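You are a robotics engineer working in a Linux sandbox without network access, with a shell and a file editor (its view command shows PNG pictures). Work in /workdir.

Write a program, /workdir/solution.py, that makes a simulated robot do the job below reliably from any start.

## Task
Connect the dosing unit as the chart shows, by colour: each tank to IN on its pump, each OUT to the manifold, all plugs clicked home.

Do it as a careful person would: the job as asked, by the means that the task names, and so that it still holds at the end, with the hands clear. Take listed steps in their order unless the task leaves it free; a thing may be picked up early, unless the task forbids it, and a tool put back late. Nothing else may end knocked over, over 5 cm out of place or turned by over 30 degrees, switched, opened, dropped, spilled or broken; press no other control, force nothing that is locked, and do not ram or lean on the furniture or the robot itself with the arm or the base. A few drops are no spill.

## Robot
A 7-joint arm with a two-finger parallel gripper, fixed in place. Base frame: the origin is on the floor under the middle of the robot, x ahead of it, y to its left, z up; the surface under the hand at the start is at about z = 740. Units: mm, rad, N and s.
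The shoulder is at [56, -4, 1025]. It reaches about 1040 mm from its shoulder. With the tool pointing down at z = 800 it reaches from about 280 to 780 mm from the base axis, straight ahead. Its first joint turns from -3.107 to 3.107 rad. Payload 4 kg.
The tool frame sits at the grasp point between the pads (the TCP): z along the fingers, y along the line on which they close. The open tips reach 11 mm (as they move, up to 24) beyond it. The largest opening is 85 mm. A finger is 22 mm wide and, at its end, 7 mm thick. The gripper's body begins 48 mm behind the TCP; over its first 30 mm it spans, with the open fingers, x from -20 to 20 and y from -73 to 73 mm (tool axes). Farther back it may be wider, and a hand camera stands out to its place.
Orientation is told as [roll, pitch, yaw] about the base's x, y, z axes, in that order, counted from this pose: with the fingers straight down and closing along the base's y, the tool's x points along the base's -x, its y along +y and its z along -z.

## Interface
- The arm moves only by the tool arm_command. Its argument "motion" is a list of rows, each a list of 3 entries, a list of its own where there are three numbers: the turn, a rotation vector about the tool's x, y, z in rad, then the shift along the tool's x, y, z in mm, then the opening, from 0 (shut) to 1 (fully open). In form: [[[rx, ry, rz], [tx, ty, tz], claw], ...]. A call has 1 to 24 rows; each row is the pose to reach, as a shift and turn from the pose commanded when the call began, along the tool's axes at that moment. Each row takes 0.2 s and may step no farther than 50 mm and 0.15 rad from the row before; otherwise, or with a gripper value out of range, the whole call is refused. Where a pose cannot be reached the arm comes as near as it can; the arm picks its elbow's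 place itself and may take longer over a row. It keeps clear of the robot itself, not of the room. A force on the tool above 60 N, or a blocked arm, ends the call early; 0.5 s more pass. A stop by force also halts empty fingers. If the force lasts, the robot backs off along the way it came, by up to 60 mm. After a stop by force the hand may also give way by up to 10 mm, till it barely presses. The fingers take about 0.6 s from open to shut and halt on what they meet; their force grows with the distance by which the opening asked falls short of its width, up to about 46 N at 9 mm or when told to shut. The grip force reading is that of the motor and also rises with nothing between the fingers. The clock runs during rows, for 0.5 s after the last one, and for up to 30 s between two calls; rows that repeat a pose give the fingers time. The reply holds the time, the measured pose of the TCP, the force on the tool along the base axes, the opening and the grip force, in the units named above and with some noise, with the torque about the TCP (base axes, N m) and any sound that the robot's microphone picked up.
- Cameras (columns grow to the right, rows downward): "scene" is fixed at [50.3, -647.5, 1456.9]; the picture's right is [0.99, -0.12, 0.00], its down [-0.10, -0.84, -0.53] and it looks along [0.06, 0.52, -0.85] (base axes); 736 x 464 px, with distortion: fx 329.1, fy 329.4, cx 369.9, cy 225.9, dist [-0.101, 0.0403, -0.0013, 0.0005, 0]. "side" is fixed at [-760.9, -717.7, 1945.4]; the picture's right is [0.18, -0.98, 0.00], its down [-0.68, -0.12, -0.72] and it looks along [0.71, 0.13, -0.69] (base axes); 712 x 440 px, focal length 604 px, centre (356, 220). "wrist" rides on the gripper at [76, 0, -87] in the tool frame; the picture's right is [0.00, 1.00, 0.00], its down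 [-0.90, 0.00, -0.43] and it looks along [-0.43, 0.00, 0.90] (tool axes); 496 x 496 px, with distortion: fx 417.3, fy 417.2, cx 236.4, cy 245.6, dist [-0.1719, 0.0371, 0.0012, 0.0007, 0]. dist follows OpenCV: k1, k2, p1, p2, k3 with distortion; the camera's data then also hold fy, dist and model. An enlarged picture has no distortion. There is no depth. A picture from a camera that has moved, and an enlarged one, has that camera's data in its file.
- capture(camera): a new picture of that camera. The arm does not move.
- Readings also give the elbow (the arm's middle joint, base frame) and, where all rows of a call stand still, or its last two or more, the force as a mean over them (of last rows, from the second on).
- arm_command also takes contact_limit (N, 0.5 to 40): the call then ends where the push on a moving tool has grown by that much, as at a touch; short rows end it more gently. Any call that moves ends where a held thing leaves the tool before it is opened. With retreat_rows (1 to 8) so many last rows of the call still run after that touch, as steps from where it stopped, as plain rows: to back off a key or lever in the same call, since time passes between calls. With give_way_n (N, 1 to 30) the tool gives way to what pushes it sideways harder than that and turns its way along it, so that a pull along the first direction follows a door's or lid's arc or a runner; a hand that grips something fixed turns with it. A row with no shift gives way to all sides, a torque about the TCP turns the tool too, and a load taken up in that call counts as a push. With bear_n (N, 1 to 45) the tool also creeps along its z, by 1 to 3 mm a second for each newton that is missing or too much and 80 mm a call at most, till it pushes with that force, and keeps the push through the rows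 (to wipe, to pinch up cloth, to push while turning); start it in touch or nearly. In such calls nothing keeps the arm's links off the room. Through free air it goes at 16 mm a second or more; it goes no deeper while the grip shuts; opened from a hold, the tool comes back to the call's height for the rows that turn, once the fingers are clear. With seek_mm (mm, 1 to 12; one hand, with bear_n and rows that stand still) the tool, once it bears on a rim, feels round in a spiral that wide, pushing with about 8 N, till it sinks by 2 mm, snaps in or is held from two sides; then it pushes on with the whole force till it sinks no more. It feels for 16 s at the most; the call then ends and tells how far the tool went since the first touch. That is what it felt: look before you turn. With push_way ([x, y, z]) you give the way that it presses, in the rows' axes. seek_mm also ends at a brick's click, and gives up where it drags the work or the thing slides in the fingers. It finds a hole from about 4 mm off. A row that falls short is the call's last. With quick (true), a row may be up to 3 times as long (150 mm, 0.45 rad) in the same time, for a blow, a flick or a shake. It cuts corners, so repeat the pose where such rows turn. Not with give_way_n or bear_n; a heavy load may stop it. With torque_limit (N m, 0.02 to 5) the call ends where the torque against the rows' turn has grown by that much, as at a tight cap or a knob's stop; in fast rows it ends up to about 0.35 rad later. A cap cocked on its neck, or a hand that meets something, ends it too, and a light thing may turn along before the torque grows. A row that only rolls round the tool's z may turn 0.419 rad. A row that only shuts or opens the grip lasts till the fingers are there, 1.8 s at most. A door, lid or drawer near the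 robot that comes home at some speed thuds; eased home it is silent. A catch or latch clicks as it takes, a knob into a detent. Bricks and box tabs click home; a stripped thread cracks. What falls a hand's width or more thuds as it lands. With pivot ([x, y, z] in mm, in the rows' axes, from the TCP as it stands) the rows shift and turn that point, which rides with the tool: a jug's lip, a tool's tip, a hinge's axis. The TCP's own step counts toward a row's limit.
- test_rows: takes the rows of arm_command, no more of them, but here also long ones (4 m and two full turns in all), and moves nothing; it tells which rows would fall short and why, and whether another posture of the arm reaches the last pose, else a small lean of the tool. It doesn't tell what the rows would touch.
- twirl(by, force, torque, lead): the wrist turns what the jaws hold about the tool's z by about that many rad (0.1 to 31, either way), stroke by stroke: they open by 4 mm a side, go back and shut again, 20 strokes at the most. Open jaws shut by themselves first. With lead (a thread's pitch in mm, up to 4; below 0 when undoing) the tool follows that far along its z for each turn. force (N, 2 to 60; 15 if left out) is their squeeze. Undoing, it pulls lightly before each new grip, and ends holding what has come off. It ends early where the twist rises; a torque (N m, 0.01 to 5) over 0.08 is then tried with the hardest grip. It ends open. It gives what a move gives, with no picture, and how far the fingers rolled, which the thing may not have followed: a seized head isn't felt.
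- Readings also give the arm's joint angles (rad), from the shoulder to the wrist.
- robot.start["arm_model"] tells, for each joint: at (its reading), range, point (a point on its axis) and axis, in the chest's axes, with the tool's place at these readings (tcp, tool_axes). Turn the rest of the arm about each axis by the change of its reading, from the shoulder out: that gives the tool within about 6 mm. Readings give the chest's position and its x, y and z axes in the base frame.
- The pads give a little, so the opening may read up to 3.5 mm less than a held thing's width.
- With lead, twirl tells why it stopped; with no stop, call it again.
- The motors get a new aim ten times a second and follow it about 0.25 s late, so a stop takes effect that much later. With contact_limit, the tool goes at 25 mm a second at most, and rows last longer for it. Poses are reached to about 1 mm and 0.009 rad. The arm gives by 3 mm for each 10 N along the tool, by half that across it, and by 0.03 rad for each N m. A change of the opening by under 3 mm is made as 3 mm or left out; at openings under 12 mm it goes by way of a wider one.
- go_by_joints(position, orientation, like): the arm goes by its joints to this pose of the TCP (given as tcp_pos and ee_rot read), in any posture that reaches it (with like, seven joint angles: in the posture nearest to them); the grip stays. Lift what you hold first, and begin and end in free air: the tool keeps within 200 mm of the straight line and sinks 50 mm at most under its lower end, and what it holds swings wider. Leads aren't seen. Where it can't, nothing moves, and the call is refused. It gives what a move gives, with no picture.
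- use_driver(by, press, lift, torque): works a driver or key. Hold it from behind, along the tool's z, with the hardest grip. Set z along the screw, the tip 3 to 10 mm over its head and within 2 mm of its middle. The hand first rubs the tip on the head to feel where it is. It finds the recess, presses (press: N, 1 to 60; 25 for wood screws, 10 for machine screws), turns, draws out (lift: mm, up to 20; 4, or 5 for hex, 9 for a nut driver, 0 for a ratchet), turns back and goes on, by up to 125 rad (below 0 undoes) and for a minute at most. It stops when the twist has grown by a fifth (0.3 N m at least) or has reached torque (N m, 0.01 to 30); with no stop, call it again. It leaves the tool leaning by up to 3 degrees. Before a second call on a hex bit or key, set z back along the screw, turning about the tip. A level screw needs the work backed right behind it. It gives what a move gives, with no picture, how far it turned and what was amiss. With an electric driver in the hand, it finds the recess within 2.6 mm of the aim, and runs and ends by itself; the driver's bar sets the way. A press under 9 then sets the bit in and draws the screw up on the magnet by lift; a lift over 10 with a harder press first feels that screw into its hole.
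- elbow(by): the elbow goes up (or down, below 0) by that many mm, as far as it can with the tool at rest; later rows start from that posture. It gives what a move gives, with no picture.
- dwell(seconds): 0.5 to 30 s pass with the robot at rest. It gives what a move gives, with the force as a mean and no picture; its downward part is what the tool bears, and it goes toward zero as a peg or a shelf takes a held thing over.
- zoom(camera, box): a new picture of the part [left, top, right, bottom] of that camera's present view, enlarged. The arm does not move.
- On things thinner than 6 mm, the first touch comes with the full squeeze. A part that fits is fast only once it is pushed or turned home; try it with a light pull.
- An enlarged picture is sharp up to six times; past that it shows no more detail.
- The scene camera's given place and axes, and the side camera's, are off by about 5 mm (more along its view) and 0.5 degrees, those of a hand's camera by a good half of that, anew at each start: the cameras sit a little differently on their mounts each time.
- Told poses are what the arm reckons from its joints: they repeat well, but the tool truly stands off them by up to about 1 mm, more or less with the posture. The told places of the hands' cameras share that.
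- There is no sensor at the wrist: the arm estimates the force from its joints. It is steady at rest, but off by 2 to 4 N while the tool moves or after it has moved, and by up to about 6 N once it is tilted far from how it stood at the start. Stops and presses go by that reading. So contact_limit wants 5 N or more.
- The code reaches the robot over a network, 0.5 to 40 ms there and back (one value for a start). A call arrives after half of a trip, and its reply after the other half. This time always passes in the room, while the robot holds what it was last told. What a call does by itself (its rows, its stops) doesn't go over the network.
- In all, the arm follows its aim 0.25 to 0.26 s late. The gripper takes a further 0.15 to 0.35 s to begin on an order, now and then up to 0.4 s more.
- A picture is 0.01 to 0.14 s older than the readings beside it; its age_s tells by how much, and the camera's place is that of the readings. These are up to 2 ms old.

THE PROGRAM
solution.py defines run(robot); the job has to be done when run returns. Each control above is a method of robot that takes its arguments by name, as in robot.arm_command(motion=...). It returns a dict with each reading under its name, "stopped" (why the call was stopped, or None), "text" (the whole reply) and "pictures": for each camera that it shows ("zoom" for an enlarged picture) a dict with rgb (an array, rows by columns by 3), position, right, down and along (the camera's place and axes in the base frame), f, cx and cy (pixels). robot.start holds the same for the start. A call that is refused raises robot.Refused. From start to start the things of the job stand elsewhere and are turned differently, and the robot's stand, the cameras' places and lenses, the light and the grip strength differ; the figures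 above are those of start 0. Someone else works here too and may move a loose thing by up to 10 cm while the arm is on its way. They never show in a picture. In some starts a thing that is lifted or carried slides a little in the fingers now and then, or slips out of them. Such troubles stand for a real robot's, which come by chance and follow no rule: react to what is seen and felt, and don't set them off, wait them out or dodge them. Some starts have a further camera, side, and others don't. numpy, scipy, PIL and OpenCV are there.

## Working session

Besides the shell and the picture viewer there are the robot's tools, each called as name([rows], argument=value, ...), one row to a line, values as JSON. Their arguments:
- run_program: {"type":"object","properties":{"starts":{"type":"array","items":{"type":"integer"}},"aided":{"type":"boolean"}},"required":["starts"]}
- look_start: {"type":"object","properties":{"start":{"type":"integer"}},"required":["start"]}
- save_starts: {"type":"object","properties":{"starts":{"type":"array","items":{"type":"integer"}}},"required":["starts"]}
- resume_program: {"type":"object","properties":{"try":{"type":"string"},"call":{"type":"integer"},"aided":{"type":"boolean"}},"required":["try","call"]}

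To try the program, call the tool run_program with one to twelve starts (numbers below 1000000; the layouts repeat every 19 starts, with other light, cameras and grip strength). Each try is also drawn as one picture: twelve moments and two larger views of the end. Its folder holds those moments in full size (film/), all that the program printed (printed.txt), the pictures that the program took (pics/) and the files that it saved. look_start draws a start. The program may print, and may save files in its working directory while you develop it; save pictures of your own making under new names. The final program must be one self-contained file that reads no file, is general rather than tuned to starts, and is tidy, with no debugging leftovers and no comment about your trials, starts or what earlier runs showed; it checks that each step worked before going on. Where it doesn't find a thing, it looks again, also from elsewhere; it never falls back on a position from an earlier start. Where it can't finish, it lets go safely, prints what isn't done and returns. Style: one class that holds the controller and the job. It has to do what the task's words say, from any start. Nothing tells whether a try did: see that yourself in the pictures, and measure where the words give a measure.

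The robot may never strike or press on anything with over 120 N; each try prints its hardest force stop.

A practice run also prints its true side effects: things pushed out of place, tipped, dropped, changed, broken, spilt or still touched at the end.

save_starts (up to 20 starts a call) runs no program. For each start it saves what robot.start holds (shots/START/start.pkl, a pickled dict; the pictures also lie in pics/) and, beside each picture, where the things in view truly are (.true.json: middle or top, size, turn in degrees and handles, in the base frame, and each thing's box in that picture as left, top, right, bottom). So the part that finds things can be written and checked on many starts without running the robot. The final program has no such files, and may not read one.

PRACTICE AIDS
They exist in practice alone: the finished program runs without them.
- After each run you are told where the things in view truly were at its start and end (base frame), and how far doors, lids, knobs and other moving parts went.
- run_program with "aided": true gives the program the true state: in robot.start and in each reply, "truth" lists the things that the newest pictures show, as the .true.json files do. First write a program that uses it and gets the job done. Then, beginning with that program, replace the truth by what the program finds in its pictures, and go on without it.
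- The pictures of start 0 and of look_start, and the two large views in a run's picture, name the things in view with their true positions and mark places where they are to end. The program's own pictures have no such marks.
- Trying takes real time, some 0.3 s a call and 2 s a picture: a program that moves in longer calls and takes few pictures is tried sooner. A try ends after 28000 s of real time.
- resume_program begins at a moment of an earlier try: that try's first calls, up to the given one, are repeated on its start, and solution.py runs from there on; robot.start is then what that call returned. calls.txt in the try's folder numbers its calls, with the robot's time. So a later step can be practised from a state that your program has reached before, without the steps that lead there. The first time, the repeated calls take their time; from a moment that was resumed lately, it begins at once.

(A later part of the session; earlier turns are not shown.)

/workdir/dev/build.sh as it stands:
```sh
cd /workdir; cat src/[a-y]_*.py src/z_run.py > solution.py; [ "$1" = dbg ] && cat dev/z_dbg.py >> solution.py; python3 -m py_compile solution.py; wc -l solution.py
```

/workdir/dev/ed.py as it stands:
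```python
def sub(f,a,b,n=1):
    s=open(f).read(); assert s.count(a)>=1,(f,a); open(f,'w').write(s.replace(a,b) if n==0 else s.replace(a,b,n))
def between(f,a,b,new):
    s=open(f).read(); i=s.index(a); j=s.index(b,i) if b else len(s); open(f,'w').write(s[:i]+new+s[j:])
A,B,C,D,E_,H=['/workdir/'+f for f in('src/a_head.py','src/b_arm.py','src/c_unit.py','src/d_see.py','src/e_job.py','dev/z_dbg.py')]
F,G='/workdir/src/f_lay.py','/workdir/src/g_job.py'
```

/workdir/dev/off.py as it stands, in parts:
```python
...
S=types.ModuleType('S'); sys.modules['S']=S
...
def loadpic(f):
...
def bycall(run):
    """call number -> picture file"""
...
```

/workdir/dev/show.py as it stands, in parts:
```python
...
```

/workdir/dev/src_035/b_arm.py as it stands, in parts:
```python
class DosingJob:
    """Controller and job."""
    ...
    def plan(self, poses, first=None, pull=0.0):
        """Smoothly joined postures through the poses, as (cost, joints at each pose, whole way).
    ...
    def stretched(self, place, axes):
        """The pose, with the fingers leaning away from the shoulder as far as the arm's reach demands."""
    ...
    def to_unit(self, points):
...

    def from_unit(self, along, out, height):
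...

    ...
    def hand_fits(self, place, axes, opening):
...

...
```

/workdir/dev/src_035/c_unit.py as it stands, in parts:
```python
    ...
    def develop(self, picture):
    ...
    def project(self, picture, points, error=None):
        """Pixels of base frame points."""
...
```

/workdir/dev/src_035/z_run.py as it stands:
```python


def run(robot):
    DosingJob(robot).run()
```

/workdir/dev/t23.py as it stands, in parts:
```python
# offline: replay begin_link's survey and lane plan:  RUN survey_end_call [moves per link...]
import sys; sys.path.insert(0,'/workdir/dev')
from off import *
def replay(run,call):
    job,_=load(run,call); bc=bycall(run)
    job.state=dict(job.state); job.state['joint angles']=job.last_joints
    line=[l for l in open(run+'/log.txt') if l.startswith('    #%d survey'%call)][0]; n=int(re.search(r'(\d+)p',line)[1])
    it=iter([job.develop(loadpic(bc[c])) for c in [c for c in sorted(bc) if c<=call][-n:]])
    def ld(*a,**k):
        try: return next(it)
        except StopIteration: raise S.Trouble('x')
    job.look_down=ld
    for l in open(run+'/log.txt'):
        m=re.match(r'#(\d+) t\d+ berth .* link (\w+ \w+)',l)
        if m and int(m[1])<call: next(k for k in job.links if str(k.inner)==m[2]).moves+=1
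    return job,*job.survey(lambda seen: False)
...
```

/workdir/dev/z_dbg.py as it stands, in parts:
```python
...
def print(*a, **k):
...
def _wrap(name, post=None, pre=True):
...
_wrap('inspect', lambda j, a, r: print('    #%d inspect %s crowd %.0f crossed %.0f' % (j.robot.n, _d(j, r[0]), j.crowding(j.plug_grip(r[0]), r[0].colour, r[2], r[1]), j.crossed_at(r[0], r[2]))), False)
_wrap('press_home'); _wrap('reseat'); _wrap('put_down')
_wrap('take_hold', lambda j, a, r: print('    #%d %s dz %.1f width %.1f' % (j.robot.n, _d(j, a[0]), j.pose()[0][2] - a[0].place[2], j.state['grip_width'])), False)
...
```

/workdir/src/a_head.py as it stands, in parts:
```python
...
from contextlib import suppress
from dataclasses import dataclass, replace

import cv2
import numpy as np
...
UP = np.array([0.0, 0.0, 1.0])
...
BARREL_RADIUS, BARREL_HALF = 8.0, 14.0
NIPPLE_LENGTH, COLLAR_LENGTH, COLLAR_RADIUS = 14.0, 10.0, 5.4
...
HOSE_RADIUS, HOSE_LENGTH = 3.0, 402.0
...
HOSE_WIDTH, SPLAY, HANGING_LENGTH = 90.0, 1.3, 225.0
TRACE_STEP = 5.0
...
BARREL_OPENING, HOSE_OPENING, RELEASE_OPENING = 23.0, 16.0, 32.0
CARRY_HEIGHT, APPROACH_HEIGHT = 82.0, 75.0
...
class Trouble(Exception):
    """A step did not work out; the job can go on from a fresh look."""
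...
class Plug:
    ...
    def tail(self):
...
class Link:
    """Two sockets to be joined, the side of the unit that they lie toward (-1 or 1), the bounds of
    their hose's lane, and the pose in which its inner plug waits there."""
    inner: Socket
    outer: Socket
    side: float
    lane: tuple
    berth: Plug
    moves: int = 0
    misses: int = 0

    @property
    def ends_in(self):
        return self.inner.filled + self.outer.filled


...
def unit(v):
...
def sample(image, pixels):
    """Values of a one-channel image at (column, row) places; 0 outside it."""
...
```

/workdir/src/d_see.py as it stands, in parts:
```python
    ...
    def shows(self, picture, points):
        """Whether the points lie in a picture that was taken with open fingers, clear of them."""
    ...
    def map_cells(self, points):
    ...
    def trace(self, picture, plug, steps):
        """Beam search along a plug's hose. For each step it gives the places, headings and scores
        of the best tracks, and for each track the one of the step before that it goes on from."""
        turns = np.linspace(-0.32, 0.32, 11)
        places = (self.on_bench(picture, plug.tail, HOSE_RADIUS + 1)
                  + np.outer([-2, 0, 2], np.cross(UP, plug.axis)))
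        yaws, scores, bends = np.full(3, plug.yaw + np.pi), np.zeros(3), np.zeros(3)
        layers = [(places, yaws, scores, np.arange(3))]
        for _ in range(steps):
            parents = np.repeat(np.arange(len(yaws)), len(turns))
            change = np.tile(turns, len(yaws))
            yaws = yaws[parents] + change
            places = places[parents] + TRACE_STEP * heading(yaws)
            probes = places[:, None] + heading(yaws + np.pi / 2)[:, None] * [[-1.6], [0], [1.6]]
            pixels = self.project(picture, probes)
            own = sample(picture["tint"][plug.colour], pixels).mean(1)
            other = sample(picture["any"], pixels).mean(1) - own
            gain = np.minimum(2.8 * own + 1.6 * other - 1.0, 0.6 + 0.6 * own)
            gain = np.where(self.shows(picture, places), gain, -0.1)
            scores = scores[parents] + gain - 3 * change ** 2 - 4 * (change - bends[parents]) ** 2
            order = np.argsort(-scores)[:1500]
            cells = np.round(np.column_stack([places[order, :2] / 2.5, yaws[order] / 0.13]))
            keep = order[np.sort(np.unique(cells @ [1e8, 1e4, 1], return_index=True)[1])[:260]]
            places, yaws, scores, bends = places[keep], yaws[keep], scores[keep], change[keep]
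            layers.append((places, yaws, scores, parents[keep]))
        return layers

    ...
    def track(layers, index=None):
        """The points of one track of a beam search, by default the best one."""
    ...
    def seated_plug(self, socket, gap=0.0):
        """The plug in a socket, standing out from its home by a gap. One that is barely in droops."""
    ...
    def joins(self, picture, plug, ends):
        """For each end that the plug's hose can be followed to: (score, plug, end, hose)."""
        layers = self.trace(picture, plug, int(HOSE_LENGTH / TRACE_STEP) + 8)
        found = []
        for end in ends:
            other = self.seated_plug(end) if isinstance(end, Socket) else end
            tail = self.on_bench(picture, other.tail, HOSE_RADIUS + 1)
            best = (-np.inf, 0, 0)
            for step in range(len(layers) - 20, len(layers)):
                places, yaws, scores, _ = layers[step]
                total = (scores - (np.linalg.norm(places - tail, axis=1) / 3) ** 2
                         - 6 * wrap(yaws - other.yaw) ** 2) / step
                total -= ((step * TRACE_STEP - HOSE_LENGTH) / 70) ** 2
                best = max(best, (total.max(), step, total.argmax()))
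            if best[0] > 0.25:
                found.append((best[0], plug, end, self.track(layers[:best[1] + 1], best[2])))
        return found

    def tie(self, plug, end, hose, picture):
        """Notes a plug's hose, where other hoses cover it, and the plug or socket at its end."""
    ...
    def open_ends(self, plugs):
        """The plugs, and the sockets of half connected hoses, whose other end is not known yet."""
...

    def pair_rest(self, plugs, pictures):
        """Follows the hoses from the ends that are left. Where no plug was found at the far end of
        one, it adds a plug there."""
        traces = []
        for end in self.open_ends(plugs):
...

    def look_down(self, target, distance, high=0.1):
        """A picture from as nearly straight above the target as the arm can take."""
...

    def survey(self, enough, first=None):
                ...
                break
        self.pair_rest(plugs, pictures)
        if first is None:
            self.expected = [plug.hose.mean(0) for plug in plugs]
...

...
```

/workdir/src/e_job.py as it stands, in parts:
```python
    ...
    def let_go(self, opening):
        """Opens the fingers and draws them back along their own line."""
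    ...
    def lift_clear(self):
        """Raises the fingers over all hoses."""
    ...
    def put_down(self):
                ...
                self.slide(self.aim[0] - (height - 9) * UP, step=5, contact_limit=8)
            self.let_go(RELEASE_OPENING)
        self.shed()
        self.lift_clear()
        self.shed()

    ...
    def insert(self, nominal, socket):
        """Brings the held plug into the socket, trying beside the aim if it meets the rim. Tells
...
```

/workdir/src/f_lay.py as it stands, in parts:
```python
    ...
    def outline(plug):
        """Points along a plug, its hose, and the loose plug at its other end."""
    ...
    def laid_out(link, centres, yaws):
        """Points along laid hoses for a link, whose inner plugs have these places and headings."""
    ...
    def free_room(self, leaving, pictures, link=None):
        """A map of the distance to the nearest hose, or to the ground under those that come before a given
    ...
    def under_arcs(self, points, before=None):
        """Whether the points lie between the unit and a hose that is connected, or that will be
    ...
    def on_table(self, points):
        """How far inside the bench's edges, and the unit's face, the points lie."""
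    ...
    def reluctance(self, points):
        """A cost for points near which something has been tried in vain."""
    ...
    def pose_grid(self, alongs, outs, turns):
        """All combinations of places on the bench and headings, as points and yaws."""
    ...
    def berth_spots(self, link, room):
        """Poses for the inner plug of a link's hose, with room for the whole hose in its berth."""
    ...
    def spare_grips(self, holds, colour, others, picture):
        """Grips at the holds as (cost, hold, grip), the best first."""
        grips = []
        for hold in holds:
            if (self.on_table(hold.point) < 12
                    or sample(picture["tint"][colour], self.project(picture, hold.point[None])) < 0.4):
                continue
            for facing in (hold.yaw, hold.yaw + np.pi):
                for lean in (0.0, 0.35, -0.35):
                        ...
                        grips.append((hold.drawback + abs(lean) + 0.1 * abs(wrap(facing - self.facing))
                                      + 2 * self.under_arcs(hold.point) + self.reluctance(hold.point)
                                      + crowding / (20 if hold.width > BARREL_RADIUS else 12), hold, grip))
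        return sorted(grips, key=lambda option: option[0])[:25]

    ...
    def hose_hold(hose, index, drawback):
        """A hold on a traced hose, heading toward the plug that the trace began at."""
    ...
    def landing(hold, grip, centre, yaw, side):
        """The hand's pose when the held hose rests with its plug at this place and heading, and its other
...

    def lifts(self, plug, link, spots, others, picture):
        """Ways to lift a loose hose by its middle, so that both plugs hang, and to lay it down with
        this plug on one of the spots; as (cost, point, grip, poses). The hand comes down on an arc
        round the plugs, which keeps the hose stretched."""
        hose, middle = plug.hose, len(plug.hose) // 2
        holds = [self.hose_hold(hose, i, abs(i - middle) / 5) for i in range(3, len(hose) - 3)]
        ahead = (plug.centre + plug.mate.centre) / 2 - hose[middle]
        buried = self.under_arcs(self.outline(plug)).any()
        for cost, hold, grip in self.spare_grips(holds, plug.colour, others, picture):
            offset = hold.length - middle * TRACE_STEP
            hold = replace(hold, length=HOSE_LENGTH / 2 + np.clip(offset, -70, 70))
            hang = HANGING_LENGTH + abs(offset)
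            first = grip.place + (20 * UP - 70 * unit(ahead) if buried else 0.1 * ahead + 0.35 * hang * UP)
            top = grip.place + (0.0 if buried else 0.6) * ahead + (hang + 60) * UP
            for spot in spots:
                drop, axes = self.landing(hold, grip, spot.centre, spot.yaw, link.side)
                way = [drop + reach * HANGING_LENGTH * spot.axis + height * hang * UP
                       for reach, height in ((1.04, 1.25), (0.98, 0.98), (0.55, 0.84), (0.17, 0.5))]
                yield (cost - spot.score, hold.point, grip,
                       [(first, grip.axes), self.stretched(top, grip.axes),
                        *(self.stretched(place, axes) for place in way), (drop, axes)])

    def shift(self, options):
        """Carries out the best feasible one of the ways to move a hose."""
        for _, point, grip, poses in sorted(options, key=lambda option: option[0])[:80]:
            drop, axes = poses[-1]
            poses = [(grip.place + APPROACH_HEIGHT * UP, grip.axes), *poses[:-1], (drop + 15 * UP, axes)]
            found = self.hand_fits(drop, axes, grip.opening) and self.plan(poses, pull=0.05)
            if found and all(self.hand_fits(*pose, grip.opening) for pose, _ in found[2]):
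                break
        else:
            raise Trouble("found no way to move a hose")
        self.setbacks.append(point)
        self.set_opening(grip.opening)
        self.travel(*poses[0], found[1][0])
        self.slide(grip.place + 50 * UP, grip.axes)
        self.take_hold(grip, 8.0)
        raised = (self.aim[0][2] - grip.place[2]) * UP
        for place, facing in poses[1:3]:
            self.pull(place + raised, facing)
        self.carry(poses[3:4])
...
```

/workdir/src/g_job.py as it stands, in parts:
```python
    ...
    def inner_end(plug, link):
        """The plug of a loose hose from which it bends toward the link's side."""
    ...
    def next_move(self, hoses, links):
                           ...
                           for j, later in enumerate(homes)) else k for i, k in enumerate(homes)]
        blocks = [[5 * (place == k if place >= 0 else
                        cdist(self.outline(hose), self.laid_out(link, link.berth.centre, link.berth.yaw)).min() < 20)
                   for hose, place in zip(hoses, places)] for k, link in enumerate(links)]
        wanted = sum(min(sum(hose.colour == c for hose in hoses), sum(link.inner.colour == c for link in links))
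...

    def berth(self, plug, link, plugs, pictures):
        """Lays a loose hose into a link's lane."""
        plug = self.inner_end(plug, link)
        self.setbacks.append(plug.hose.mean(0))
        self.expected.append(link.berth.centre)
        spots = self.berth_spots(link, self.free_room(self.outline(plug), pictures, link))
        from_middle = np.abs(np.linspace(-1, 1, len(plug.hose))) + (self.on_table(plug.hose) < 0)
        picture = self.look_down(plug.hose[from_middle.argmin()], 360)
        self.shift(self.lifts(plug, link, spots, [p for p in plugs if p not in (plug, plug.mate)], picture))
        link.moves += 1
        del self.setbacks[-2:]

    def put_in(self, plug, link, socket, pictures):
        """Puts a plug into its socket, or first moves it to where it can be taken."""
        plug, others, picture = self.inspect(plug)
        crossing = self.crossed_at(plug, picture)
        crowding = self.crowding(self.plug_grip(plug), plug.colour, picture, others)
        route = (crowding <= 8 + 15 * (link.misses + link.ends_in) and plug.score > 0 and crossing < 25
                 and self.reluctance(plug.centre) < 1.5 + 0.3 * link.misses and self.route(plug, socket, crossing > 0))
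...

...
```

```bash
cd /workdir; cat > dev/t24.py <<'EOF'
# offline: trace scores in surveys that ended with guessed plugs
import sys; sys.path.insert(0,'/workdir/dev')
from t23 import *
for run in sorted(sum([glob.glob('/workdir/runs/%s*'%p) for p in sys.argv[1:]],[])):
    n=0
    for l in open(run+'/log.txt'):
        if ' survey ' in l and '?' in l and n<4:
            n+=1; call=int(l.split()[0][1:]); old=S.DosingJob.pair_rest
            def pr(job,plugs,pictures):
                U=lambda p: job.to_unit(p).round().astype(int)[:2].tolist()
                for end in job.open_ends(plugs):
                    st=job.seated_plug(end) if isinstance(end,S.Socket) else end
                    ts=[(lay[-1][2].max()/80,job.track(lay)[-1]) for lay in (job.trace(p,st,80) for p in pictures if job.shows(p,st.tail))]
                    if ts: t=max(ts,key=lambda t:t[0]); print('     ','ybg'[end.colour],'S' if st is not end else '',U(st.centre),'trace %.2f to'%t[0],U(t[1]))
                old(job,plugs,pictures)
            S.DosingJob.pair_rest=pr; print(os.path.basename(run),l.strip()[:200]); replay(run,call); S.DosingJob.pair_rest=old
EOF
python3 dev/t24.py 035_ 032_ 023_ 2>&1 | cut -c1-190
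```

```text
023_start78 #184 survey 7p: b-128/497? y-104/114 y-25/84 b74/205 b162/225 b176/610? g195/79 g279/95 y422/74 y502/117 b678/98 b773/132 g805/90 g941/190
      b  [163, 226] trace 0.37 to [-106, 489]
      b  [75, 206] trace 0.38 to [164, 590]
023_start78 #262 survey 7p: y-104/115 y-25/83 b-2/638? b74/205 b145/626? b153/225 g155/129 g312/79 y538/90 y599/128 b679/98 b773/132 g805/89 g941/189
      b  [154, 225] trace 0.29 to [8, 617]
      b  [75, 206] trace 0.35 to [136, 605]
023_start78 #339 survey 1p: y-172/445? y-25/83 b32/151 b48/143 g287/125S y536/89* y594/132?*
      y  [537, 89] trace 1.06 to [585, 155]
      y  [-26, 83] trace 0.49 to [-155, 428]
023_start78 #436 survey 1p: y514/120S b678/97 b771/137?
      b  [678, 98] trace 1.10 to [763, 160]
023_start79 #443 survey 1p: b56/123 b145/94 g271/98S y501/74* y573/121?*
      y  [501, 74] trace 1.00 to [561, 141]
023_start79 #631 survey 1p: y-128/139? y-49/94 b211/115S
      y  [-50, 95] trace 0.91 to [-122, 163]
023_start79 #655 survey 1p: y-137/141? y-49/94 b164/182S
      y  [-49, 95] trace 0.90 to [-128, 163]
023_start79 #673 survey 1p: y-121/136? y-49/94 b164/183S
      y  [-50, 95] trace 0.88 to [-117, 160]
023_start80 #136 survey 7p: b-171/165 b-63/99 b94/261 y127/135* b171/258 b204/704? y217/146* g282/116 g347/131 b372/536? y415/153 y501/129 g837/108 g921/166
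      b  [172, 259] trace 0.33 to [204, 680]
      b  [94, 261] trace 0.40 to [350, 528]
023_start80 #448 survey 1p: y527/139S b531/609? b532/600? b590/191 b616/211
      b  [591, 191] trace 0.39 to [530, 577]
      b  [616, 212] trace 0.37 to [528, 585]
023_start80 #753 survey 1p: b570/109S g837/108 g961/219?
      g  [838, 108] trace 0.68 to [940, 231]
023_start81 #347 survey 1p: b18/160 b127/97 g265/98S y537/97* y576/140?*
      y  [538, 98] trace 1.04 to [564, 161]
023_start81 #528 survey 1p: y-129/142? y-54/99 b158/139S
      y  [-54, 99] trace 0.88 to [-124, 165]
023_start81 #624 survey 1p: b581/101S g829/106 g1056/315?
      g  [829, 106] trace 0.42 to [1033, 315]
023_start82 #394 survey 1p: b81/171 b138/115 g284/82S y518/79* y578/139?*
      y  [518, 79] trace 1.01 to [563, 158]
023_start82 #589 survey 3p: y-158/152? y-49/95 b452/101S
      y  [-50, 95] trace 1.08 to [-146, 173]
023_start82 #618 survey 1p: y-125/139? y-49/96 b326/54S
      y  [-50, 96] trace 0.81 to [-120, 163]
023_start82 #626 survey 1p: y-133/142? y-49/96 b326/54S
      y  [-50, 96] trace 0.82 to [-127, 165]
023_start83 #373 survey 1p: y497/80S b658/95 b771/144?
      b  [658, 95] trace 1.08 to [760, 166]
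023_start84 #326 survey 7p: y-163/117 y-68/96 b-21/138 b103/70 g167/116 g191/106 y537/83 y612/132 b712/89 b827/141 g897/97 g1027/155?
      g  [898, 98] trace 0.98 to [1015, 176]
023_start84 #375 survey 7p: y-163/117 y-68/96 b-21/139 b103/69 g186/130 g232/102 y537/83 y612/133 b712/89 b827/141 g897/97 g1028/155?
      g  [897, 97] trace 0.97 to [1015, 176]
023_start84 #423 survey 1p: g264/132S y536/84* y607/136?*
      y  [537, 84] trace 1.01 to [596, 158]
023_start84 #502 survey 7p: y-163/116 y-68/95 b-21/138 b103/70 y538/83 y612/133 b712/90 b826/141 g896/97 g1028/156?
      g  [897, 98] trace 0.99 to [1015, 176]
023_start85 #467 survey 1p: b28/153 b117/103 g285/82S y524/75* y573/110?*
      y  [524, 75] trace 0.97 to [564, 133]
023_start85 #650 survey 1p: y-139/141? y-65/103 b195/122S
      y  [-66, 103] trace 1.08 to [-130, 164]
023_start85 #774 survey 1p: b603/117S g787/90 g890/147?
      g  [787, 90] trace 0.66 to [881, 170]
032_start86 #103 survey 7p: y156/157 y239/191 y325/105 g370/156* y411/71 g458/149* g499/81 g589/95 b637/78 b727/87 b919/154? b944/158
      b  [945, 159] trace 1.05 to [899, 167]
032_start86 #373 survey 1p: b10/150 b30/136 g276/89S y504/78* y579/131?*
      y  [505, 79] trace 1.07 to [565, 151]
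032_start86 #675 survey 1p: b597/114S g825/95 g911/153?
      g  [825, 96] trace 0.64 to [899, 174]
032_start87 #377 survey 1p: b31/147 b102/104 g282/126S y513/160 y583/169?
      y  [513, 161] trace 1.00 to [578, 192]
032_start87 #665 survey 1p: y-132/136? y-58/102 b198/118S
      y  [-58, 102] trace 0.93 to [-125, 159]
032_start87 #758 survey 1p: b589/107S g818/72 g871/101?
      g  [818, 73] trace 0.54 to [867, 125]
032_start88 #249 survey 1p: b-15/90 b69/62 g286/109S y532/86* y584/128?*
      y  [533, 86] trace 0.99 to [580, 152]
032_start89 #478 survey 1p: y-219/389? y-23/87 b36/127 b92/102 g257/119S
      y  [-23, 88] trace 0.48 to [-198, 379]
032_start89 #627 survey 1p: y465/58S b618/66 b751/141?
      b  [618, 66] trace 1.06 to [734, 158]
032_start90 #655 survey 1p: b630/134S g815/96 g944/197?
      g  [816, 96] trace 0.66 to [925, 213]
032_start91 #346 survey 1p: y471/91S b684/83 b775/150?
      b  [684, 83] trace 1.09 to [760, 169]
032_start91 #430 survey 1p: y-125/132? y-37/91 b210/98S
      y  [-37, 92] trace 1.09 to [-113, 153]
032_start91 #438 survey 1p: y-123/132? y-37/91 b209/97S
      y  [-38, 91] trace 1.08 to [-112, 154]
032_start91 #463 survey 1p: y-126/133? y-37/91 b243/62S
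      y  [-37, 92] trace 1.09 to [-114, 154]
032_start92 #305 survey 1p: b14/228 b92/183 b95/590? b228/620? g289/99S y497/97* y508/112*
      b  [92, 183] trace 0.38 to [104, 568]
      b  [15, 229] trace 0.27 to [217, 600]
032_start92 #554 survey 1p: y461/84S b659/94 b776/145?
      b  [659, 95] trace 1.05 to [766, 167]
032_start92 #668 survey 1p: y-282/289? y-81/103 b208/120S
      y  [-82, 103] trace 0.57 to [-258, 291]
032_start92 #692 survey 1p: y-282/316? y-82/103 b183/168S
      y  [-82, 103] trace 0.57 to [-258, 315]
032_start93 #450 survey 1p: b-1/165? b109/92 g297/67S y552/105 y589/113?
      b  [110, 93] trace 1.08 to [15, 183]
      y  [552, 106] trace 1.04 to [586, 138]
032_start93 #672 survey 1p: y-128/135? y-54/99 b195/119S
      y  [-55, 100] trace 1.04 to [-125, 159]
032_start93 #698 survey 1p: y-126/134? y-54/99 b149/105S
      y  [-55, 100] trace 1.02 to [-123, 158]
032_start93 #1354 survey 6p: b392/101?S b459/-104?* b486/107* g889/119 g913/135
      b S [418, 14] trace 0.62 to [412, 87]
      b  [486, 108] trace 0.71 to [453, -81]
032_start94 #234 survey 1p: b9/108 b92/73 g288/116S y539/91* y595/133?*
      y  [539, 91] trace 1.05 to [586, 155]
032_start94 #329 survey 1p: y512/120S b733/99 b796/158?
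      b  [734, 100] trace 1.04 to [784, 179]
032_start94 #412 survey 1p: y-127/137? y-77/108 b217/100S
      y  [-77, 109] trace 0.95 to [-121, 161]
032_start94 #420 survey 1p: y-129/137? y-76/108 b217/100S
      y  [-77, 109] trace 0.96 to [-122, 161]
032_start95 #85 survey 4p: b87/182 b166/226 g208/55 g298/39 y421/123* y488/101* g554/256* g577/326?* g580/116* b609/87* g624/124* b699/90* y875/127 y921/163
      g  [554, 256] trace 0.81 to [597, 313]
032_start95 #314 survey 1p: b6/152 b35/148 g310/83S y492/84* y584/136?*
      y  [492, 85] trace 1.06 to [572, 157]
032_start95 #407 survey 1p: y534/130S b669/87 b771/143?
      b  [669, 88] trace 1.11 to [760, 164]
032_start95 #501 survey 1p: y-132/133? y-56/95 b181/132S
      y  [-57, 96] trace 0.86 to [-126, 157]
032_start96 #558 survey 1p: b52/118 b92/93? g424/28S y525/95* y579/147?*
      y  [526, 95] trace 1.02 to [564, 166]
      b  [53, 119] trace 1.04 to [99, 117]
032_start96 #580 survey 1p: g425/28S y525/94* y577/147?*
      y  [526, 95] trace 1.02 to [564, 167]
032_start96 #604 survey 1p: b52/118 b58/118? g396/25S y525/94* y577/146?*
      y  [525, 95] trace 1.00 to [563, 166]
      b  [53, 118] trace 1.03 to [79, 132]
032_start96 #626 survey 1p: b52/118 b91/93? g397/25S y525/95* y576/146?*
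      y  [526, 95] trace 1.01 to [563, 165]
      b  [53, 118] trace 1.04 to [98, 116]
032_start97 #150 survey 7p: y-94/117 y-25/85 b41/656? b74/205 b115/636? b162/225 g196/78 g280/95 y422/74 y502/117 b598/59 b687/51 g801/92 g927/169
      b  [75, 205] trace 0.29 to [108, 614]
      b  [162, 226] trace 0.24 to [49, 634]
032_start97 #193 survey 7p: y-94/117 b-52/605? y-26/85 b74/205 b162/225 b176/611? g195/78 g280/95 y422/73 y501/117 b712/80 b780/113 g801/92 g927/170
      b  [162, 226] trace 0.35 to [-37, 587]
      b  [74, 206] trace 0.32 to [164, 590]
032_start97 #351 survey 1p: y-159/460? y-25/86 b35/161 b52/154 g293/123S y544/96* y590/132?*
      y  [545, 97] trace 1.03 to [582, 155]
      y  [-26, 87] trace 0.46 to [-143, 443]
032_start97 #454 survey 1p: y525/127S b712/80 b778/120?
      b  [713, 81] trace 1.08 to [771, 143]
035_start100 #344 survey 1p: b12/166 b125/97 g275/90S y536/90* y596/134?*
      y  [536, 91] trace 0.99 to [585, 155]
035_start100 #522 survey 1p: y-129/138? y-57/100 b158/141S
      y  [-58, 101] trace 0.90 to [-124, 162]
035_start101 #407 survey 1p: b104/124 b120/114 g285/85S y542/94* y596/134?*
      y  [543, 94] trace 0.96 to [587, 157]
035_start101 #628 survey 1p: y-131/144? y-44/95 b174/136S
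      y  [-44, 96] trace 0.82 to [-125, 167]
035_start102 #266 survey 1p: y-136/479? y-27/84 b30/158 b131/100 g301/69S y473/85* y513/79*
      y  [-28, 85] trace 0.44 to [-124, 459]
035_start102 #361 survey 1p: y497/80S b666/92 b777/148?
      b  [667, 93] trace 1.10 to [766, 169]
035_start103 #358 survey 1p: b-6/134? b75/82 g259/145S
      b  [76, 83] trace 1.10 to [4, 156]
035_start103 #479 survey 1p: y530/140S b704/98 b812/146?
      b  [705, 98] trace 0.90 to [801, 167]
035_start103 #572 survey 1p: y-127/135? y-72/101 b193/113S
      y  [-73, 102] trace 0.94 to [-124, 159]
035_start104 #406 survey 1p: b23/156 b123/100 g285/92S y538/87* y605/144?*
      y  [538, 88] trace 0.99 to [591, 163]
035_start104 #590 survey 1p: y-131/140? y-51/97 b197/120S
      y  [-52, 98] trace 0.93 to [-126, 164]
035_start104 #681 survey 1p: b561/84S g809/93 g946/182?
      g  [809, 93] trace 0.57 to [929, 199]
035_start104 #707 survey 1p: b474/39S g809/92 g886/146?
      g  [809, 93] trace 0.58 to [880, 169]
035_start105 #355 survey 1p: b-10/179? b55/130 g269/101S y502/78* y567/120*
      b  [55, 131] trace 1.12 to [6, 197]
035_start105 #646 survey 1p: b597/114S g823/97 g882/144?
      g  [823, 97] trace 0.69 to [876, 168]
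035_start106 #315 survey 1p: b23/157 b103/102 g251/128S y512/160 y585/170?
      y  [512, 161] trace 1.05 to [579, 194]
035_start106 #574 survey 1p: y-135/139? y-59/102 b200/117S
      y  [-60, 102] trace 0.98 to [-128, 162]
035_start106 #598 survey 1p: y-133/138? y-60/102 b168/140S
      y  [-60, 102] trace 0.99 to [-128, 161]
035_start106 #690 survey 1p: b585/101S g817/82 g905/126?
      g  [817, 82] trace 0.57 to [896, 149]
035_start107 #250 survey 1p: b-15/90 b70/62 g286/110S y535/90* y591/131?*
      y  [536, 90] trace 1.03 to [586, 155]
035_start108 #929 survey 6p: b33/136 y89/-70?* b155/86 y172/420?S y299/151* y419/91* y425/-59?* b661/83 b750/139 g895/127 g946/166
      y S [325, 14] trace 0.46 to [181, 399]
      y  [300, 151] trace 0.04 to [99, -48]
      y  [420, 92] trace 0.63 to [405, -72]
035_start108 #952 survey 6p: b32/136 y132/399?S b154/87 y219/-39?* y419/91* b661/84 b750/139 g896/127 g946/165
      y S [325, 14] trace 0.46 to [146, 380]
      y  [420, 92] trace 0.97 to [237, -55]
035_start108 #975 survey 6p: y-197/205? y-127/131 b32/136 y56/-45?* b154/87 y227/-47?* y305/151* y420/91* y484/-44?S b661/84 b750/139 g895/127 g946/166
      y S [325, 14] trace 0.63 to [481, -21]
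      y  [305, 151] trace 0.06 to [71, -26]
      y  [420, 92] trace 0.95 to [241, -67]
      y  [-128, 131] trace 1.05 to [-177, 219]
035_start108 #1011 survey 6p: y-196/200? y-128/130 b32/135 b154/86 y424/-49?* y435/95* y482/-61?S b661/83 b750/139 g895/127 g946/166
      y S [325, 14] trace 0.62 to [475, -39]
      y  [436, 96] trace 0.64 to [408, -66]
      y  [-128, 131] trace 1.04 to [-177, 215]
035_start109 #735 survey 1p: b622/130S g821/99 g917/170?
      g  [822, 100] trace 0.64 to [903, 189]
035_start98 #414 survey 1p: y533/108S b675/96 b765/140?
      b  [675, 96] trace 1.03 to [759, 164]
035_start98 #533 survey 1p: y-131/137? y-55/99 b203/111S
      y  [-56, 100] trace 1.03 to [-125, 161]
035_start98 #557 survey 1p: y-130/135? y-54/100 b255/68S
      y  [-54, 100] trace 1.02 to [-125, 159]
035_start98 #582 survey 1p: y-128/136? y-54/99 b262/55S
      y  [-55, 100] trace 1.02 to [-123, 160]
035_start99 #109 survey 7p: b-160/155 b-66/102 b93/261 y127/136* b171/259 y217/147* b218/685? g283/117 b307/681? g347/131 y416/153 y502/129 g561/146 g645/114
      b  [171, 259] trace 0.33 to [298, 659]
      b  [94, 261] trace 0.31 to [209, 663]
035_start99 #192 survey 7p: b93/261 y127/135* b171/259 y216/146* b245/700? g283/116 g347/131 b356/571? y415/153 y502/129 b630/84 b745/131 g860/116 g949/193
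      b  [171, 259] trace 0.29 to [242, 677]
      b  [94, 262] trace 0.25 to [336, 560]
035_start99 #267 survey 7p: y-195/179 y-98/112 b73/271 b198/701? b208/252 b222/699? g283/117 g347/132 y497/100 y556/137 b630/85 b745/131 g860/116 g949/193
      b  [209, 253] trace 0.26 to [221, 676]
      b  [74, 272] trace 0.19 to [192, 679]
035_start99 #350 survey 1p: b151/179 b194/170 g284/103S y496/100* y556/142?*
      y  [497, 101] trace 1.04 to [546, 164]
```

```bash
cd /workdir; python3 - <<'EOF'
import sys; sys.path.insert(0,'/workdir/dev')
from ed import *
between(D,"    def pair_rest(self, plugs, pictures):","    def look_down(self",'''    def visible_part(self, end, pictures):
        """As much of the hose from a plug or socket as can be followed, and the picture that shows most."""
        start = self.seated_plug(end) if isinstance(end, Socket) else end
        best = (0.0, start.tail[None], None)
        for picture in pictures:
            if self.shows(picture, start.tail):
                layers = self.trace(picture, start, int(HOSE_LENGTH / TRACE_STEP))
                gains = [layer[2].max() - 0.7 * step for step, layer in enumerate(layers)]
                if max(gains) > best[0]:
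                    best = max(gains), self.track(layers[:np.argmax(gains) + 1]), picture
        return best[1:]

    def pair_rest(self, plugs, pictures):
        """Pairs the ends that are left where the visible parts of their hoses nearly meet, as at a kink or
        the bench's edge. At a part that meets none, a hidden plug is assumed. Gives the plugs with a hose."""
        parts = {end: self.visible_part(end, pictures) for end in self.open_ends(plugs)}
        joins = []
        for end, other in permutations(parts, 2):
            (first, picture), (second, _) = parts[end], parts[other]
            if end.colour == other.colour and len(first) > 8:
                gaps = np.linalg.norm(second - first[-1], axis=1)
                costs = gaps + np.abs(TRACE_STEP * (len(first) + np.arange(len(second))) + gaps - HOSE_LENGTH) / 2
                meet = costs.argmin()
                bridge = np.linspace(first[-1], second[meet], int(gaps[meet] / TRACE_STEP) + 2)[1:-1]
                joins.append((costs[meet], end, other, np.vstack([first, bridge, second[meet::-1]]), picture))
        for cost, end, other, hose, picture in sorted(joins, key=lambda join: join[0]):
            if cost < 180 and {end, other} <= set(self.open_ends(plugs)):
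                self.tie(*((end, other, hose) if isinstance(end, Plug) else (other, end, hose[::-1])), picture)
        for end in self.open_ends(plugs):
            hose, picture = parts[end]
            if len(hose) > 12:
                axis = unit(hose[-1] - hose[-5])
                plugs.append(Plug(end.colour, hose[-1] + (BARREL_HALF + COLLAR_LENGTH) * axis + 4 * UP, axis))
                self.tie(plugs[-1], end, hose[::-1], picture)
        return [plug for plug in plugs if plug.mate is not None]

''')
sub(D,"        self.pair_rest(plugs, pictures)\n","        plugs = self.pair_rest(plugs, pictures)\n")
sub(A,"from dataclasses import dataclass, replace\n","from dataclasses import dataclass, replace\nfrom itertools import permutations\n")
sub(D,"            gain = np.where(self.shows(picture, places), gain, -0.1)\n","            gain = np.where(self.shows(picture, places) & (self.to_unit(places)[:, 1] > 0), gain, -0.1)\n")
sub(D,"""            if best[0] > 0.25:
                found.append((best[0], plug, end,""","""            if best[0] > 0.25:
                spread = max(0.0, np.linalg.norm(other.centre - plug.centre) - SPLAY * HOSE_WIDTH)
                found.append((best[0] - spread / 1000, plug, end,""")
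EOF
grep -n "def between" -A12 dev/ed.py; python3 - <<'EOF'
import sys; sys.path.insert(0,'/workdir/dev')
from t23 import *
from show import mont
ims=[];labs=[]
for r,call in (('035_start108',55),('035_start108',929),('035_start108',952),('035_start108',975),('035_start108',1011),('035_start99',109),('035_start99',267),('032_start97',150),('032_start93',1354),('032_start95',85),('032_start86',103),('023_start84',326)):
    job,plugs,pp=replay('/workdir/runs/'+r,call); U=lambda p: job.to_unit(p).round().astype(int)[:2].tolist()
    print(r,call,*['%s%s%s>%s(%d)'%('ybg'[p.colour],U(p.centre),'?'*(p.score==0),'S' if isinstance(p.mate,S.Socket) else U(p.mate.centre)[0],len(p.hose)) for i,p in enumerate(plugs) if p.mate not in plugs[:i] or p.score==0])
EOF
```

```text
3:def between(f,a,b,new):
4-    s=open(f).read(); i=s.index(a); j=s.index(b,i) if b else len(s); open(f,'w').write(s[:i]+new+s[j:])
5-A,B,C,D,E_,H=['/workdir/'+f for f in('src/a_head.py','src/b_arm.py','src/c_unit.py','src/d_see.py','src/e_job.py','dev/z_dbg.py')]
6-F,G='/workdir/src/f_lay.py','/workdir/src/g_job.py'Traceback (most recent call last):
  File "<stdin>", line 7, in <module>
TypeError: can't multiply sequence by non-int of type 'numpy.bool'
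```

```bash
cd /workdir; cat > dev/t25.py <<'EOF'
import sys; sys.path.insert(0,'/workdir/dev')
from t23 import *
for a in sys.argv[1:]:
    r,call=a.split(':'); call=int(call)
    job,plugs,pp=replay(glob.glob('/workdir/runs/'+r)[0],call); U=lambda p: job.to_unit(p).round().astype(int)[:2].tolist()
    print(a,*['%s%s%s>%s(%d)'%('ybg'[p.colour],U(p.centre),'?'*int(p.score==0),'S' if isinstance(p.mate,S.Socket) else U(p.mate.centre)[0],len(p.hose)) for i,p in enumerate(plugs) if p.mate not in plugs[:i] or p.score==0])
EOF
python3 dev/t25.py 035_start108:{55,929,952,975,1011} 035_start99:{109,267} 032_start97:150 032_start93:1354 032_start95:85 032_start86:103 023_start84:326
```

```text
035_start108:55 y[145, 196]>222(81) g[558, 185]>627(82) y[350, 145]>453(82) g[461, 140]>342(82) b[58, 88]>-27(83) b[794, 176]>870(82)
035_start108:929 y[420, 92]>S(84) b[155, 87]>33(82) b[661, 84]>751(82) g[947, 166]>896(82)
035_start108:952 y[420, 92]>S(81) b[661, 84]>751(82) b[155, 87]>33(82) g[947, 166]>896(82)
035_start108:975 y[420, 92]>S(87) b[155, 87]>33(82) b[661, 84]>751(82) g[947, 166]>896(82) y[-128, 131]>-197(81) y[-197, 205]?>-128(81)
035_start108:1011 b[155, 87]>32(82) y[436, 96]>S(86) b[661, 84]>751(82) g[947, 166]>896(82) y[-128, 131]>-195(80) y[-195, 208]?>-128(80)
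035_start99:109 b[171, 259]>94(77) y[127, 136]>217(82) g[348, 132]>283(83) y[416, 153]>503(82) b[-161, 156]>-66(82) g[562, 146]>646(83)
035_start99:267 b[209, 253]>74(66) g[348, 133]>283(83) y[557, 138]>498(82) y[-196, 180]>-99(82) g[949, 193]>860(82) b[630, 85]>746(82)
032_start97:150 b[75, 205]>162(72) y[502, 117]>422(82) g[281, 96]>196(82) b[598, 59]>688(82) g[927, 170]>801(82) y[-95, 118]>-26(82)
032_start93:1354 b[486, 108]>S(81) g[913, 135]>890(83)
032_start95:85 b[166, 226]>88(81) y[421, 123]>488(82) g[625, 125]>580(82) g[209, 56]>298(82) b[609, 88]>699(83) y[922, 163]>875(82) g[554, 256]>577(81) g[577, 326]?>554(81)
032_start86:103 g[371, 157]>458(81) y[240, 191]>156(81) y[326, 105]>411(82) g[589, 96]>500(82) b[638, 79]>728(82) b[945, 159]>919(81) b[919, 155]?>945(81)
023_start84:326 g[168, 117]>192(82) y[612, 133]>538(82) b[103, 71]>-22(82) y[-163, 118]>-69(82) b[712, 90]>828(82) g[898, 98]>1028(81) g[1028, 155]?>898(81)
```

```bash
cd /workdir; python3 - <<'EOF'
import sys; sys.path.insert(0,'/workdir/dev')
from ed import *
sub(F,"""            if (self.on_table(hold.point) < 12
                    or sample(picture["tint"][colour], self.project(picture, hold.point[None])) < 0.4):
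                continue
""","""            overhang = max(0.0, 12 - self.on_table(hold.point))
            if (overhang > (0 if hold.width > BARREL_RADIUS else 80)
                    or sample(picture["tint"][colour], self.project(picture, hold.point[None])) < 0.4):
                continue
""")
sub(F,"""+ 2 * self.under_arcs(hold.point) + self.reluctance(hold.point)
""","""+ 2 * self.under_arcs(hold.point) + self.reluctance(hold.point) + overhang / 200
""")
between(F,"    def lifts(self","    def shift(self",'''    def lifts(self, plug, link, spots, others, picture):
        """Ways to lift a loose hose by its middle, so that both plugs hang, and to lay it down with
        this plug on one of the spots; as (cost, point, grip, poses). Held far from its middle it would
        kink. The hand comes down on an arc round the plugs, which keeps the hose stretched."""
        hose, middle = plug.hose, len(plug.hose) // 2
        offsets = TRACE_STEP * (np.abs(np.arange(len(hose)) - middle) + max(0, 36 - middle))
        holds = [self.hose_hold(hose, i, offsets[i] / 25 + max(0, offsets[i] - 40) / 8) for i in range(3, len(hose) - 3)]
        ahead = (plug.centre + plug.mate.centre) / 2 - hose[middle]
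        buried = self.under_arcs(self.outline(plug)).any()
        for cost, hold, grip in self.spare_grips(holds, plug.colour, others, picture):
            hang = HANGING_LENGTH + offsets[int(hold.length / TRACE_STEP)]
            hold = replace(hold, length=HOSE_LENGTH / 2, yaw=np.arctan2(ahead[1], ahead[0]) + link.side * np.pi / 2)
            first = grip.place + (20 * UP - 70 * unit(ahead) if buried else 0.1 * ahead + 0.35 * hang * UP)
            top = grip.place + (0.0 if buried else 0.6) * ahead + (hang + 60) * UP
            for spot in spots:
                drop, axes = self.landing(hold, grip, spot.centre, spot.yaw, link.side)
                way = [drop + reach * HANGING_LENGTH * spot.axis + height * hang * UP
                       for reach, height in ((1.04, 1.25), (0.98, 0.98), (0.55, 0.84), (0.17, 0.5))]
                yield (cost + spots[0].score - spot.score, hold.point, grip,
                       [(first, grip.axes), self.stretched(top, grip.axes),
                        *(self.stretched(place, axes) for place in way), (drop, axes)])

    def nudges(self, plug, link, room, others, picture):
        """Ways to slide a loose hose over the bench as it lies, till its middle is free and within reach;
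        as (cost, point, grip, poses)."""
        hose, middle = plug.hose, len(plug.hose) // 2
        shifts = (self.pose_grid(np.arange(-150, 151, 30), np.arange(-135, 46, 15), [0])[0]
                  - self.from_unit(0, 0, BARREL_RADIUS))
        outlines, middles = self.outline(plug) + shifts[:, None], hose[middle] + shifts
        costs = (np.maximum(0, 300 - np.linalg.norm((middles - self.shoulder)[:, :2], axis=1)) / 30
                 + np.maximum(0, 25 - self.on_table(outlines).min(1)) / 30
                 + np.maximum(0, 30 - sample(room, self.map_cells(middles))) / 15
                 + 3 * (sample(room, self.map_cells(outlines)) < 10).mean(1) + self.under_arcs(outlines).any(1)
                 + np.abs(np.linalg.norm(shifts, axis=1) - 60) / 200)
        holds = [self.hose_hold(hose, i, abs(i - middle) / 20) for i in range(3, len(hose) - 3)]
        for cost, hold, grip in self.spare_grips(holds, plug.colour, others, picture):
            for i in np.argsort(costs)[:3]:
                yield (1.5 + link.nudges + cost + costs[i] / 2, hold.point, grip,
                       [(grip.place + share * shifts[i] + rise * UP, grip.axes)
                        for share, rise in ((0, 15), (0.9, 25), (1, 25), (1, 0))])

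''')
between(F,"    def shift(self","        self.setbacks.append(point)",'''    def shift(self, options):
        """Carries out the best feasible one of the ways to move a hose, and gives it."""
        for option in sorted(options, key=lambda option: option[0])[:150]:
            _, point, grip, (*poses, (drop, axes)) = option
            poses = [(grip.place + APPROACH_HEIGHT * UP, grip.axes), *poses, (drop + 15 * UP, axes)]
            found = self.hand_fits(drop, axes, grip.opening) and self.plan(poses, pull=0.05)
            if found and all(self.hand_fits(*pose, grip.opening) for pose, _ in found[2]):
                break
        else:
            raise Trouble("found no way to move a hose")
''')
sub(F,"""        self.let_go(RELEASE_OPENING)
        self.lift_clear()
""","""        self.let_go(RELEASE_OPENING)
        self.lift_clear()
        return option
""")
between(G,"    def berth(self","    def put_in(self",'''    def berth(self, plug, link, plugs, pictures):
        """Lays a loose hose into a link's lane, or first slides it to where its middle can be taken."""
        plug = self.inner_end(plug, link)
        others = [other for other in plugs if other not in (plug, plug.mate)]
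        self.setbacks.append(plug.hose.mean(0))
        self.expected.append(link.berth.centre)
        room = self.free_room(self.outline(plug), pictures, link)
        from_middle = np.abs(np.linspace(-1, 1, len(plug.hose))) + (self.on_table(plug.hose) < 0)
        picture = self.look_down(plug.hose[from_middle.argmin()], 360)
        lifts = list(self.lifts(plug, link, self.berth_spots(link, room), others, picture))
        done = self.shift([*lifts, *self.nudges(plug, link, room, others, picture)])
        if any(done is lift for lift in lifts):
            link.moves += 1
        else:
            link.nudges += 1
        del self.setbacks[-2:]

''')
sub(A,"    moves: int = 0\n","    moves: int = 0\n    nudges: int = 0\n")
sub(G,"""        blocks = [[5 * (place == k if place >= 0 else
                        cdist(self.outline(hose), self.laid_out(link, link.berth.centre, link.berth.yaw)).min() < 20)
""","""        blocks = [[8 * (place == k) if place >= 0 else
                   5 * (cdist(self.outline(hose), self.laid_out(link, link.berth.centre, link.berth.yaw)).min() < 20)
""")
sub(H,"_wrap('press_home');","_wrap('shift', lambda j, a, r: print('    shifted cost %.1f poses %d from %s to %s' % (r[0], len(r[3]), j.to_unit(r[2].place).round()[:2], j.to_unit(r[3][-1][0]).round()[:2])), False)\n_wrap('press_home');")
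EOF
cat > dev/t26.py <<'EOF'
# offline: replay berth's choice:  RUN:berth_call ...
import sys; sys.path.insert(0,'/workdir/dev')
from t23 import *
class Done(Exception): pass
for a in sys.argv[1:]:
    r,call=a.split(':'); call=int(call); run=glob.glob('/workdir/runs/'+r)[0]
    job,plugs,pp=replay(run,call-1); U=lambda p: job.to_unit(p).round().astype(int)[:2].tolist(); bc=bycall(run)
    m=[re.match(r'#%d t\d+ berth (\w)\[(-?\d+), (-?\d+), .* link (\w+ \w+)'%call,l) for l in open(run+'/log.txt')]; m=[x for x in m if x][0]
    plug=min(plugs,key=lambda p: np.linalg.norm(p.centre-job.from_unit(int(m[2]),int(m[3]),8)))
    link=next(k for k in job.links if str(k.inner)==m[4]); pic=job.develop(loadpic(bc[min(c for c in bc if c>=call)]))
    job.look_down=lambda *a,**k: pic
    def so(o):
        f=sys._getframe(1).f_locals; o=f['option']; k=np.linalg.norm(plug.hose-o[1],axis=1).argmin()
        print(a,'mid',U(plug.hose[len(plug.hose)//2]),'LIFT' if len(o[3])>4 else 'NUDGE','cost %.1f'%o[0],'off',(k-len(plug.hose)//2)*5,U(o[1]),'to',U(o[3][-1][0]),flush=True); raise Done
    job.set_opening=so
    try: job.berth(plug,link,plugs,pp)
    except Done: pass
    except S.Trouble as t: print(a,t)
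EOF
time python3 dev/t26.py 023_start79:127 023_start80:681 023_start84:205 032_start89:207 032_start91:102 032_start93:325 032_start96:{70,176} 035_start101:{57,138} 035_start103:198 035_start108:{56,96,175,336,762} 035_start109:94 035_start98:133 035_start99:268 032_start97:194 035_start100:269
```

```text
023_start79:127 mid [180, 406] LIFT cost 0.5 off -5 [176, 406] to [169, 295]
023_start80:681 mid [692, 412] LIFT cost 0.7 off -5 [697, 411] to [608, 295]
023_start84:205 mid [505, 308] NUDGE cost 2.3 off 55 [483, 264] to [483, 219]
032_start89:207 mid [343, 351] LIFT cost 1.3 off -20 [324, 344] to [410, 251]
032_start91:102 mid [480, 394] LIFT cost 2.3 off -10 [490, 395] to [782, 294]
032_start93:325 mid [401, 339] NUDGE cost 2.8 off 100 [468, 282] to [618, 207]
032_start96:70 mid [86, 382] LIFT cost 1.0 off 15 [71, 381] to [124, 275]
032_start96:176 mid [325, 311] NUDGE cost 2.9 off -70 [310, 250] to [430, 175]
035_start101:57 mid [153, 366] LIFT cost 0.3 off -5 [148, 366] to [-21, 295]
035_start101:138 mid [792, 403] LIFT cost 0.5 off -5 [787, 404] to [155, 295]
035_start103:198 mid [500, 307] NUDGE cost 2.3 off 55 [479, 261] to [479, 216]
035_start108:56 mid [834, 370] LIFT cost 0.3 off 0 [834, 370] to [765, 295]
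035_start108:96 mid [661, 366] LIFT cost 0.8 off 15 [672, 356] to [785, 295]
035_start108:175 mid [335, 353] LIFT cost 1.0 off 0 [335, 353] to [410, 250]
035_start108:336 mid [457, 361] LIFT cost 1.5 off 35 [484, 340] to [785, 295]
035_start108:762 mid [369, 298] NUDGE cost 2.1 off 30 [369, 270] to [519, 270]
035_start109:94 mid [200, 376] LIFT cost 0.3 off 0 [200, 376] to [-112, 307]
035_start98:133 mid [176, 403] LIFT cost 0.5 off -5 [171, 403] to [165, 295]
035_start99:268 mid [166, 395] NUDGE cost 2.4 off 50 [204, 386] to [204, 311]
032_start97:194 mid [365, 268] LIFT cost 0.1 off -5 [370, 270] to [472, 280]
035_start100:269 mid [334, 262] LIFT cost 1.1 off -15 [348, 256] to [316, 274]
real	4m44.414s
user	4m43.877s
sys	0m0.476s
```

```bash
cd /workdir; sh dev/build.sh dbg
```

```text
2048 solution.py
```

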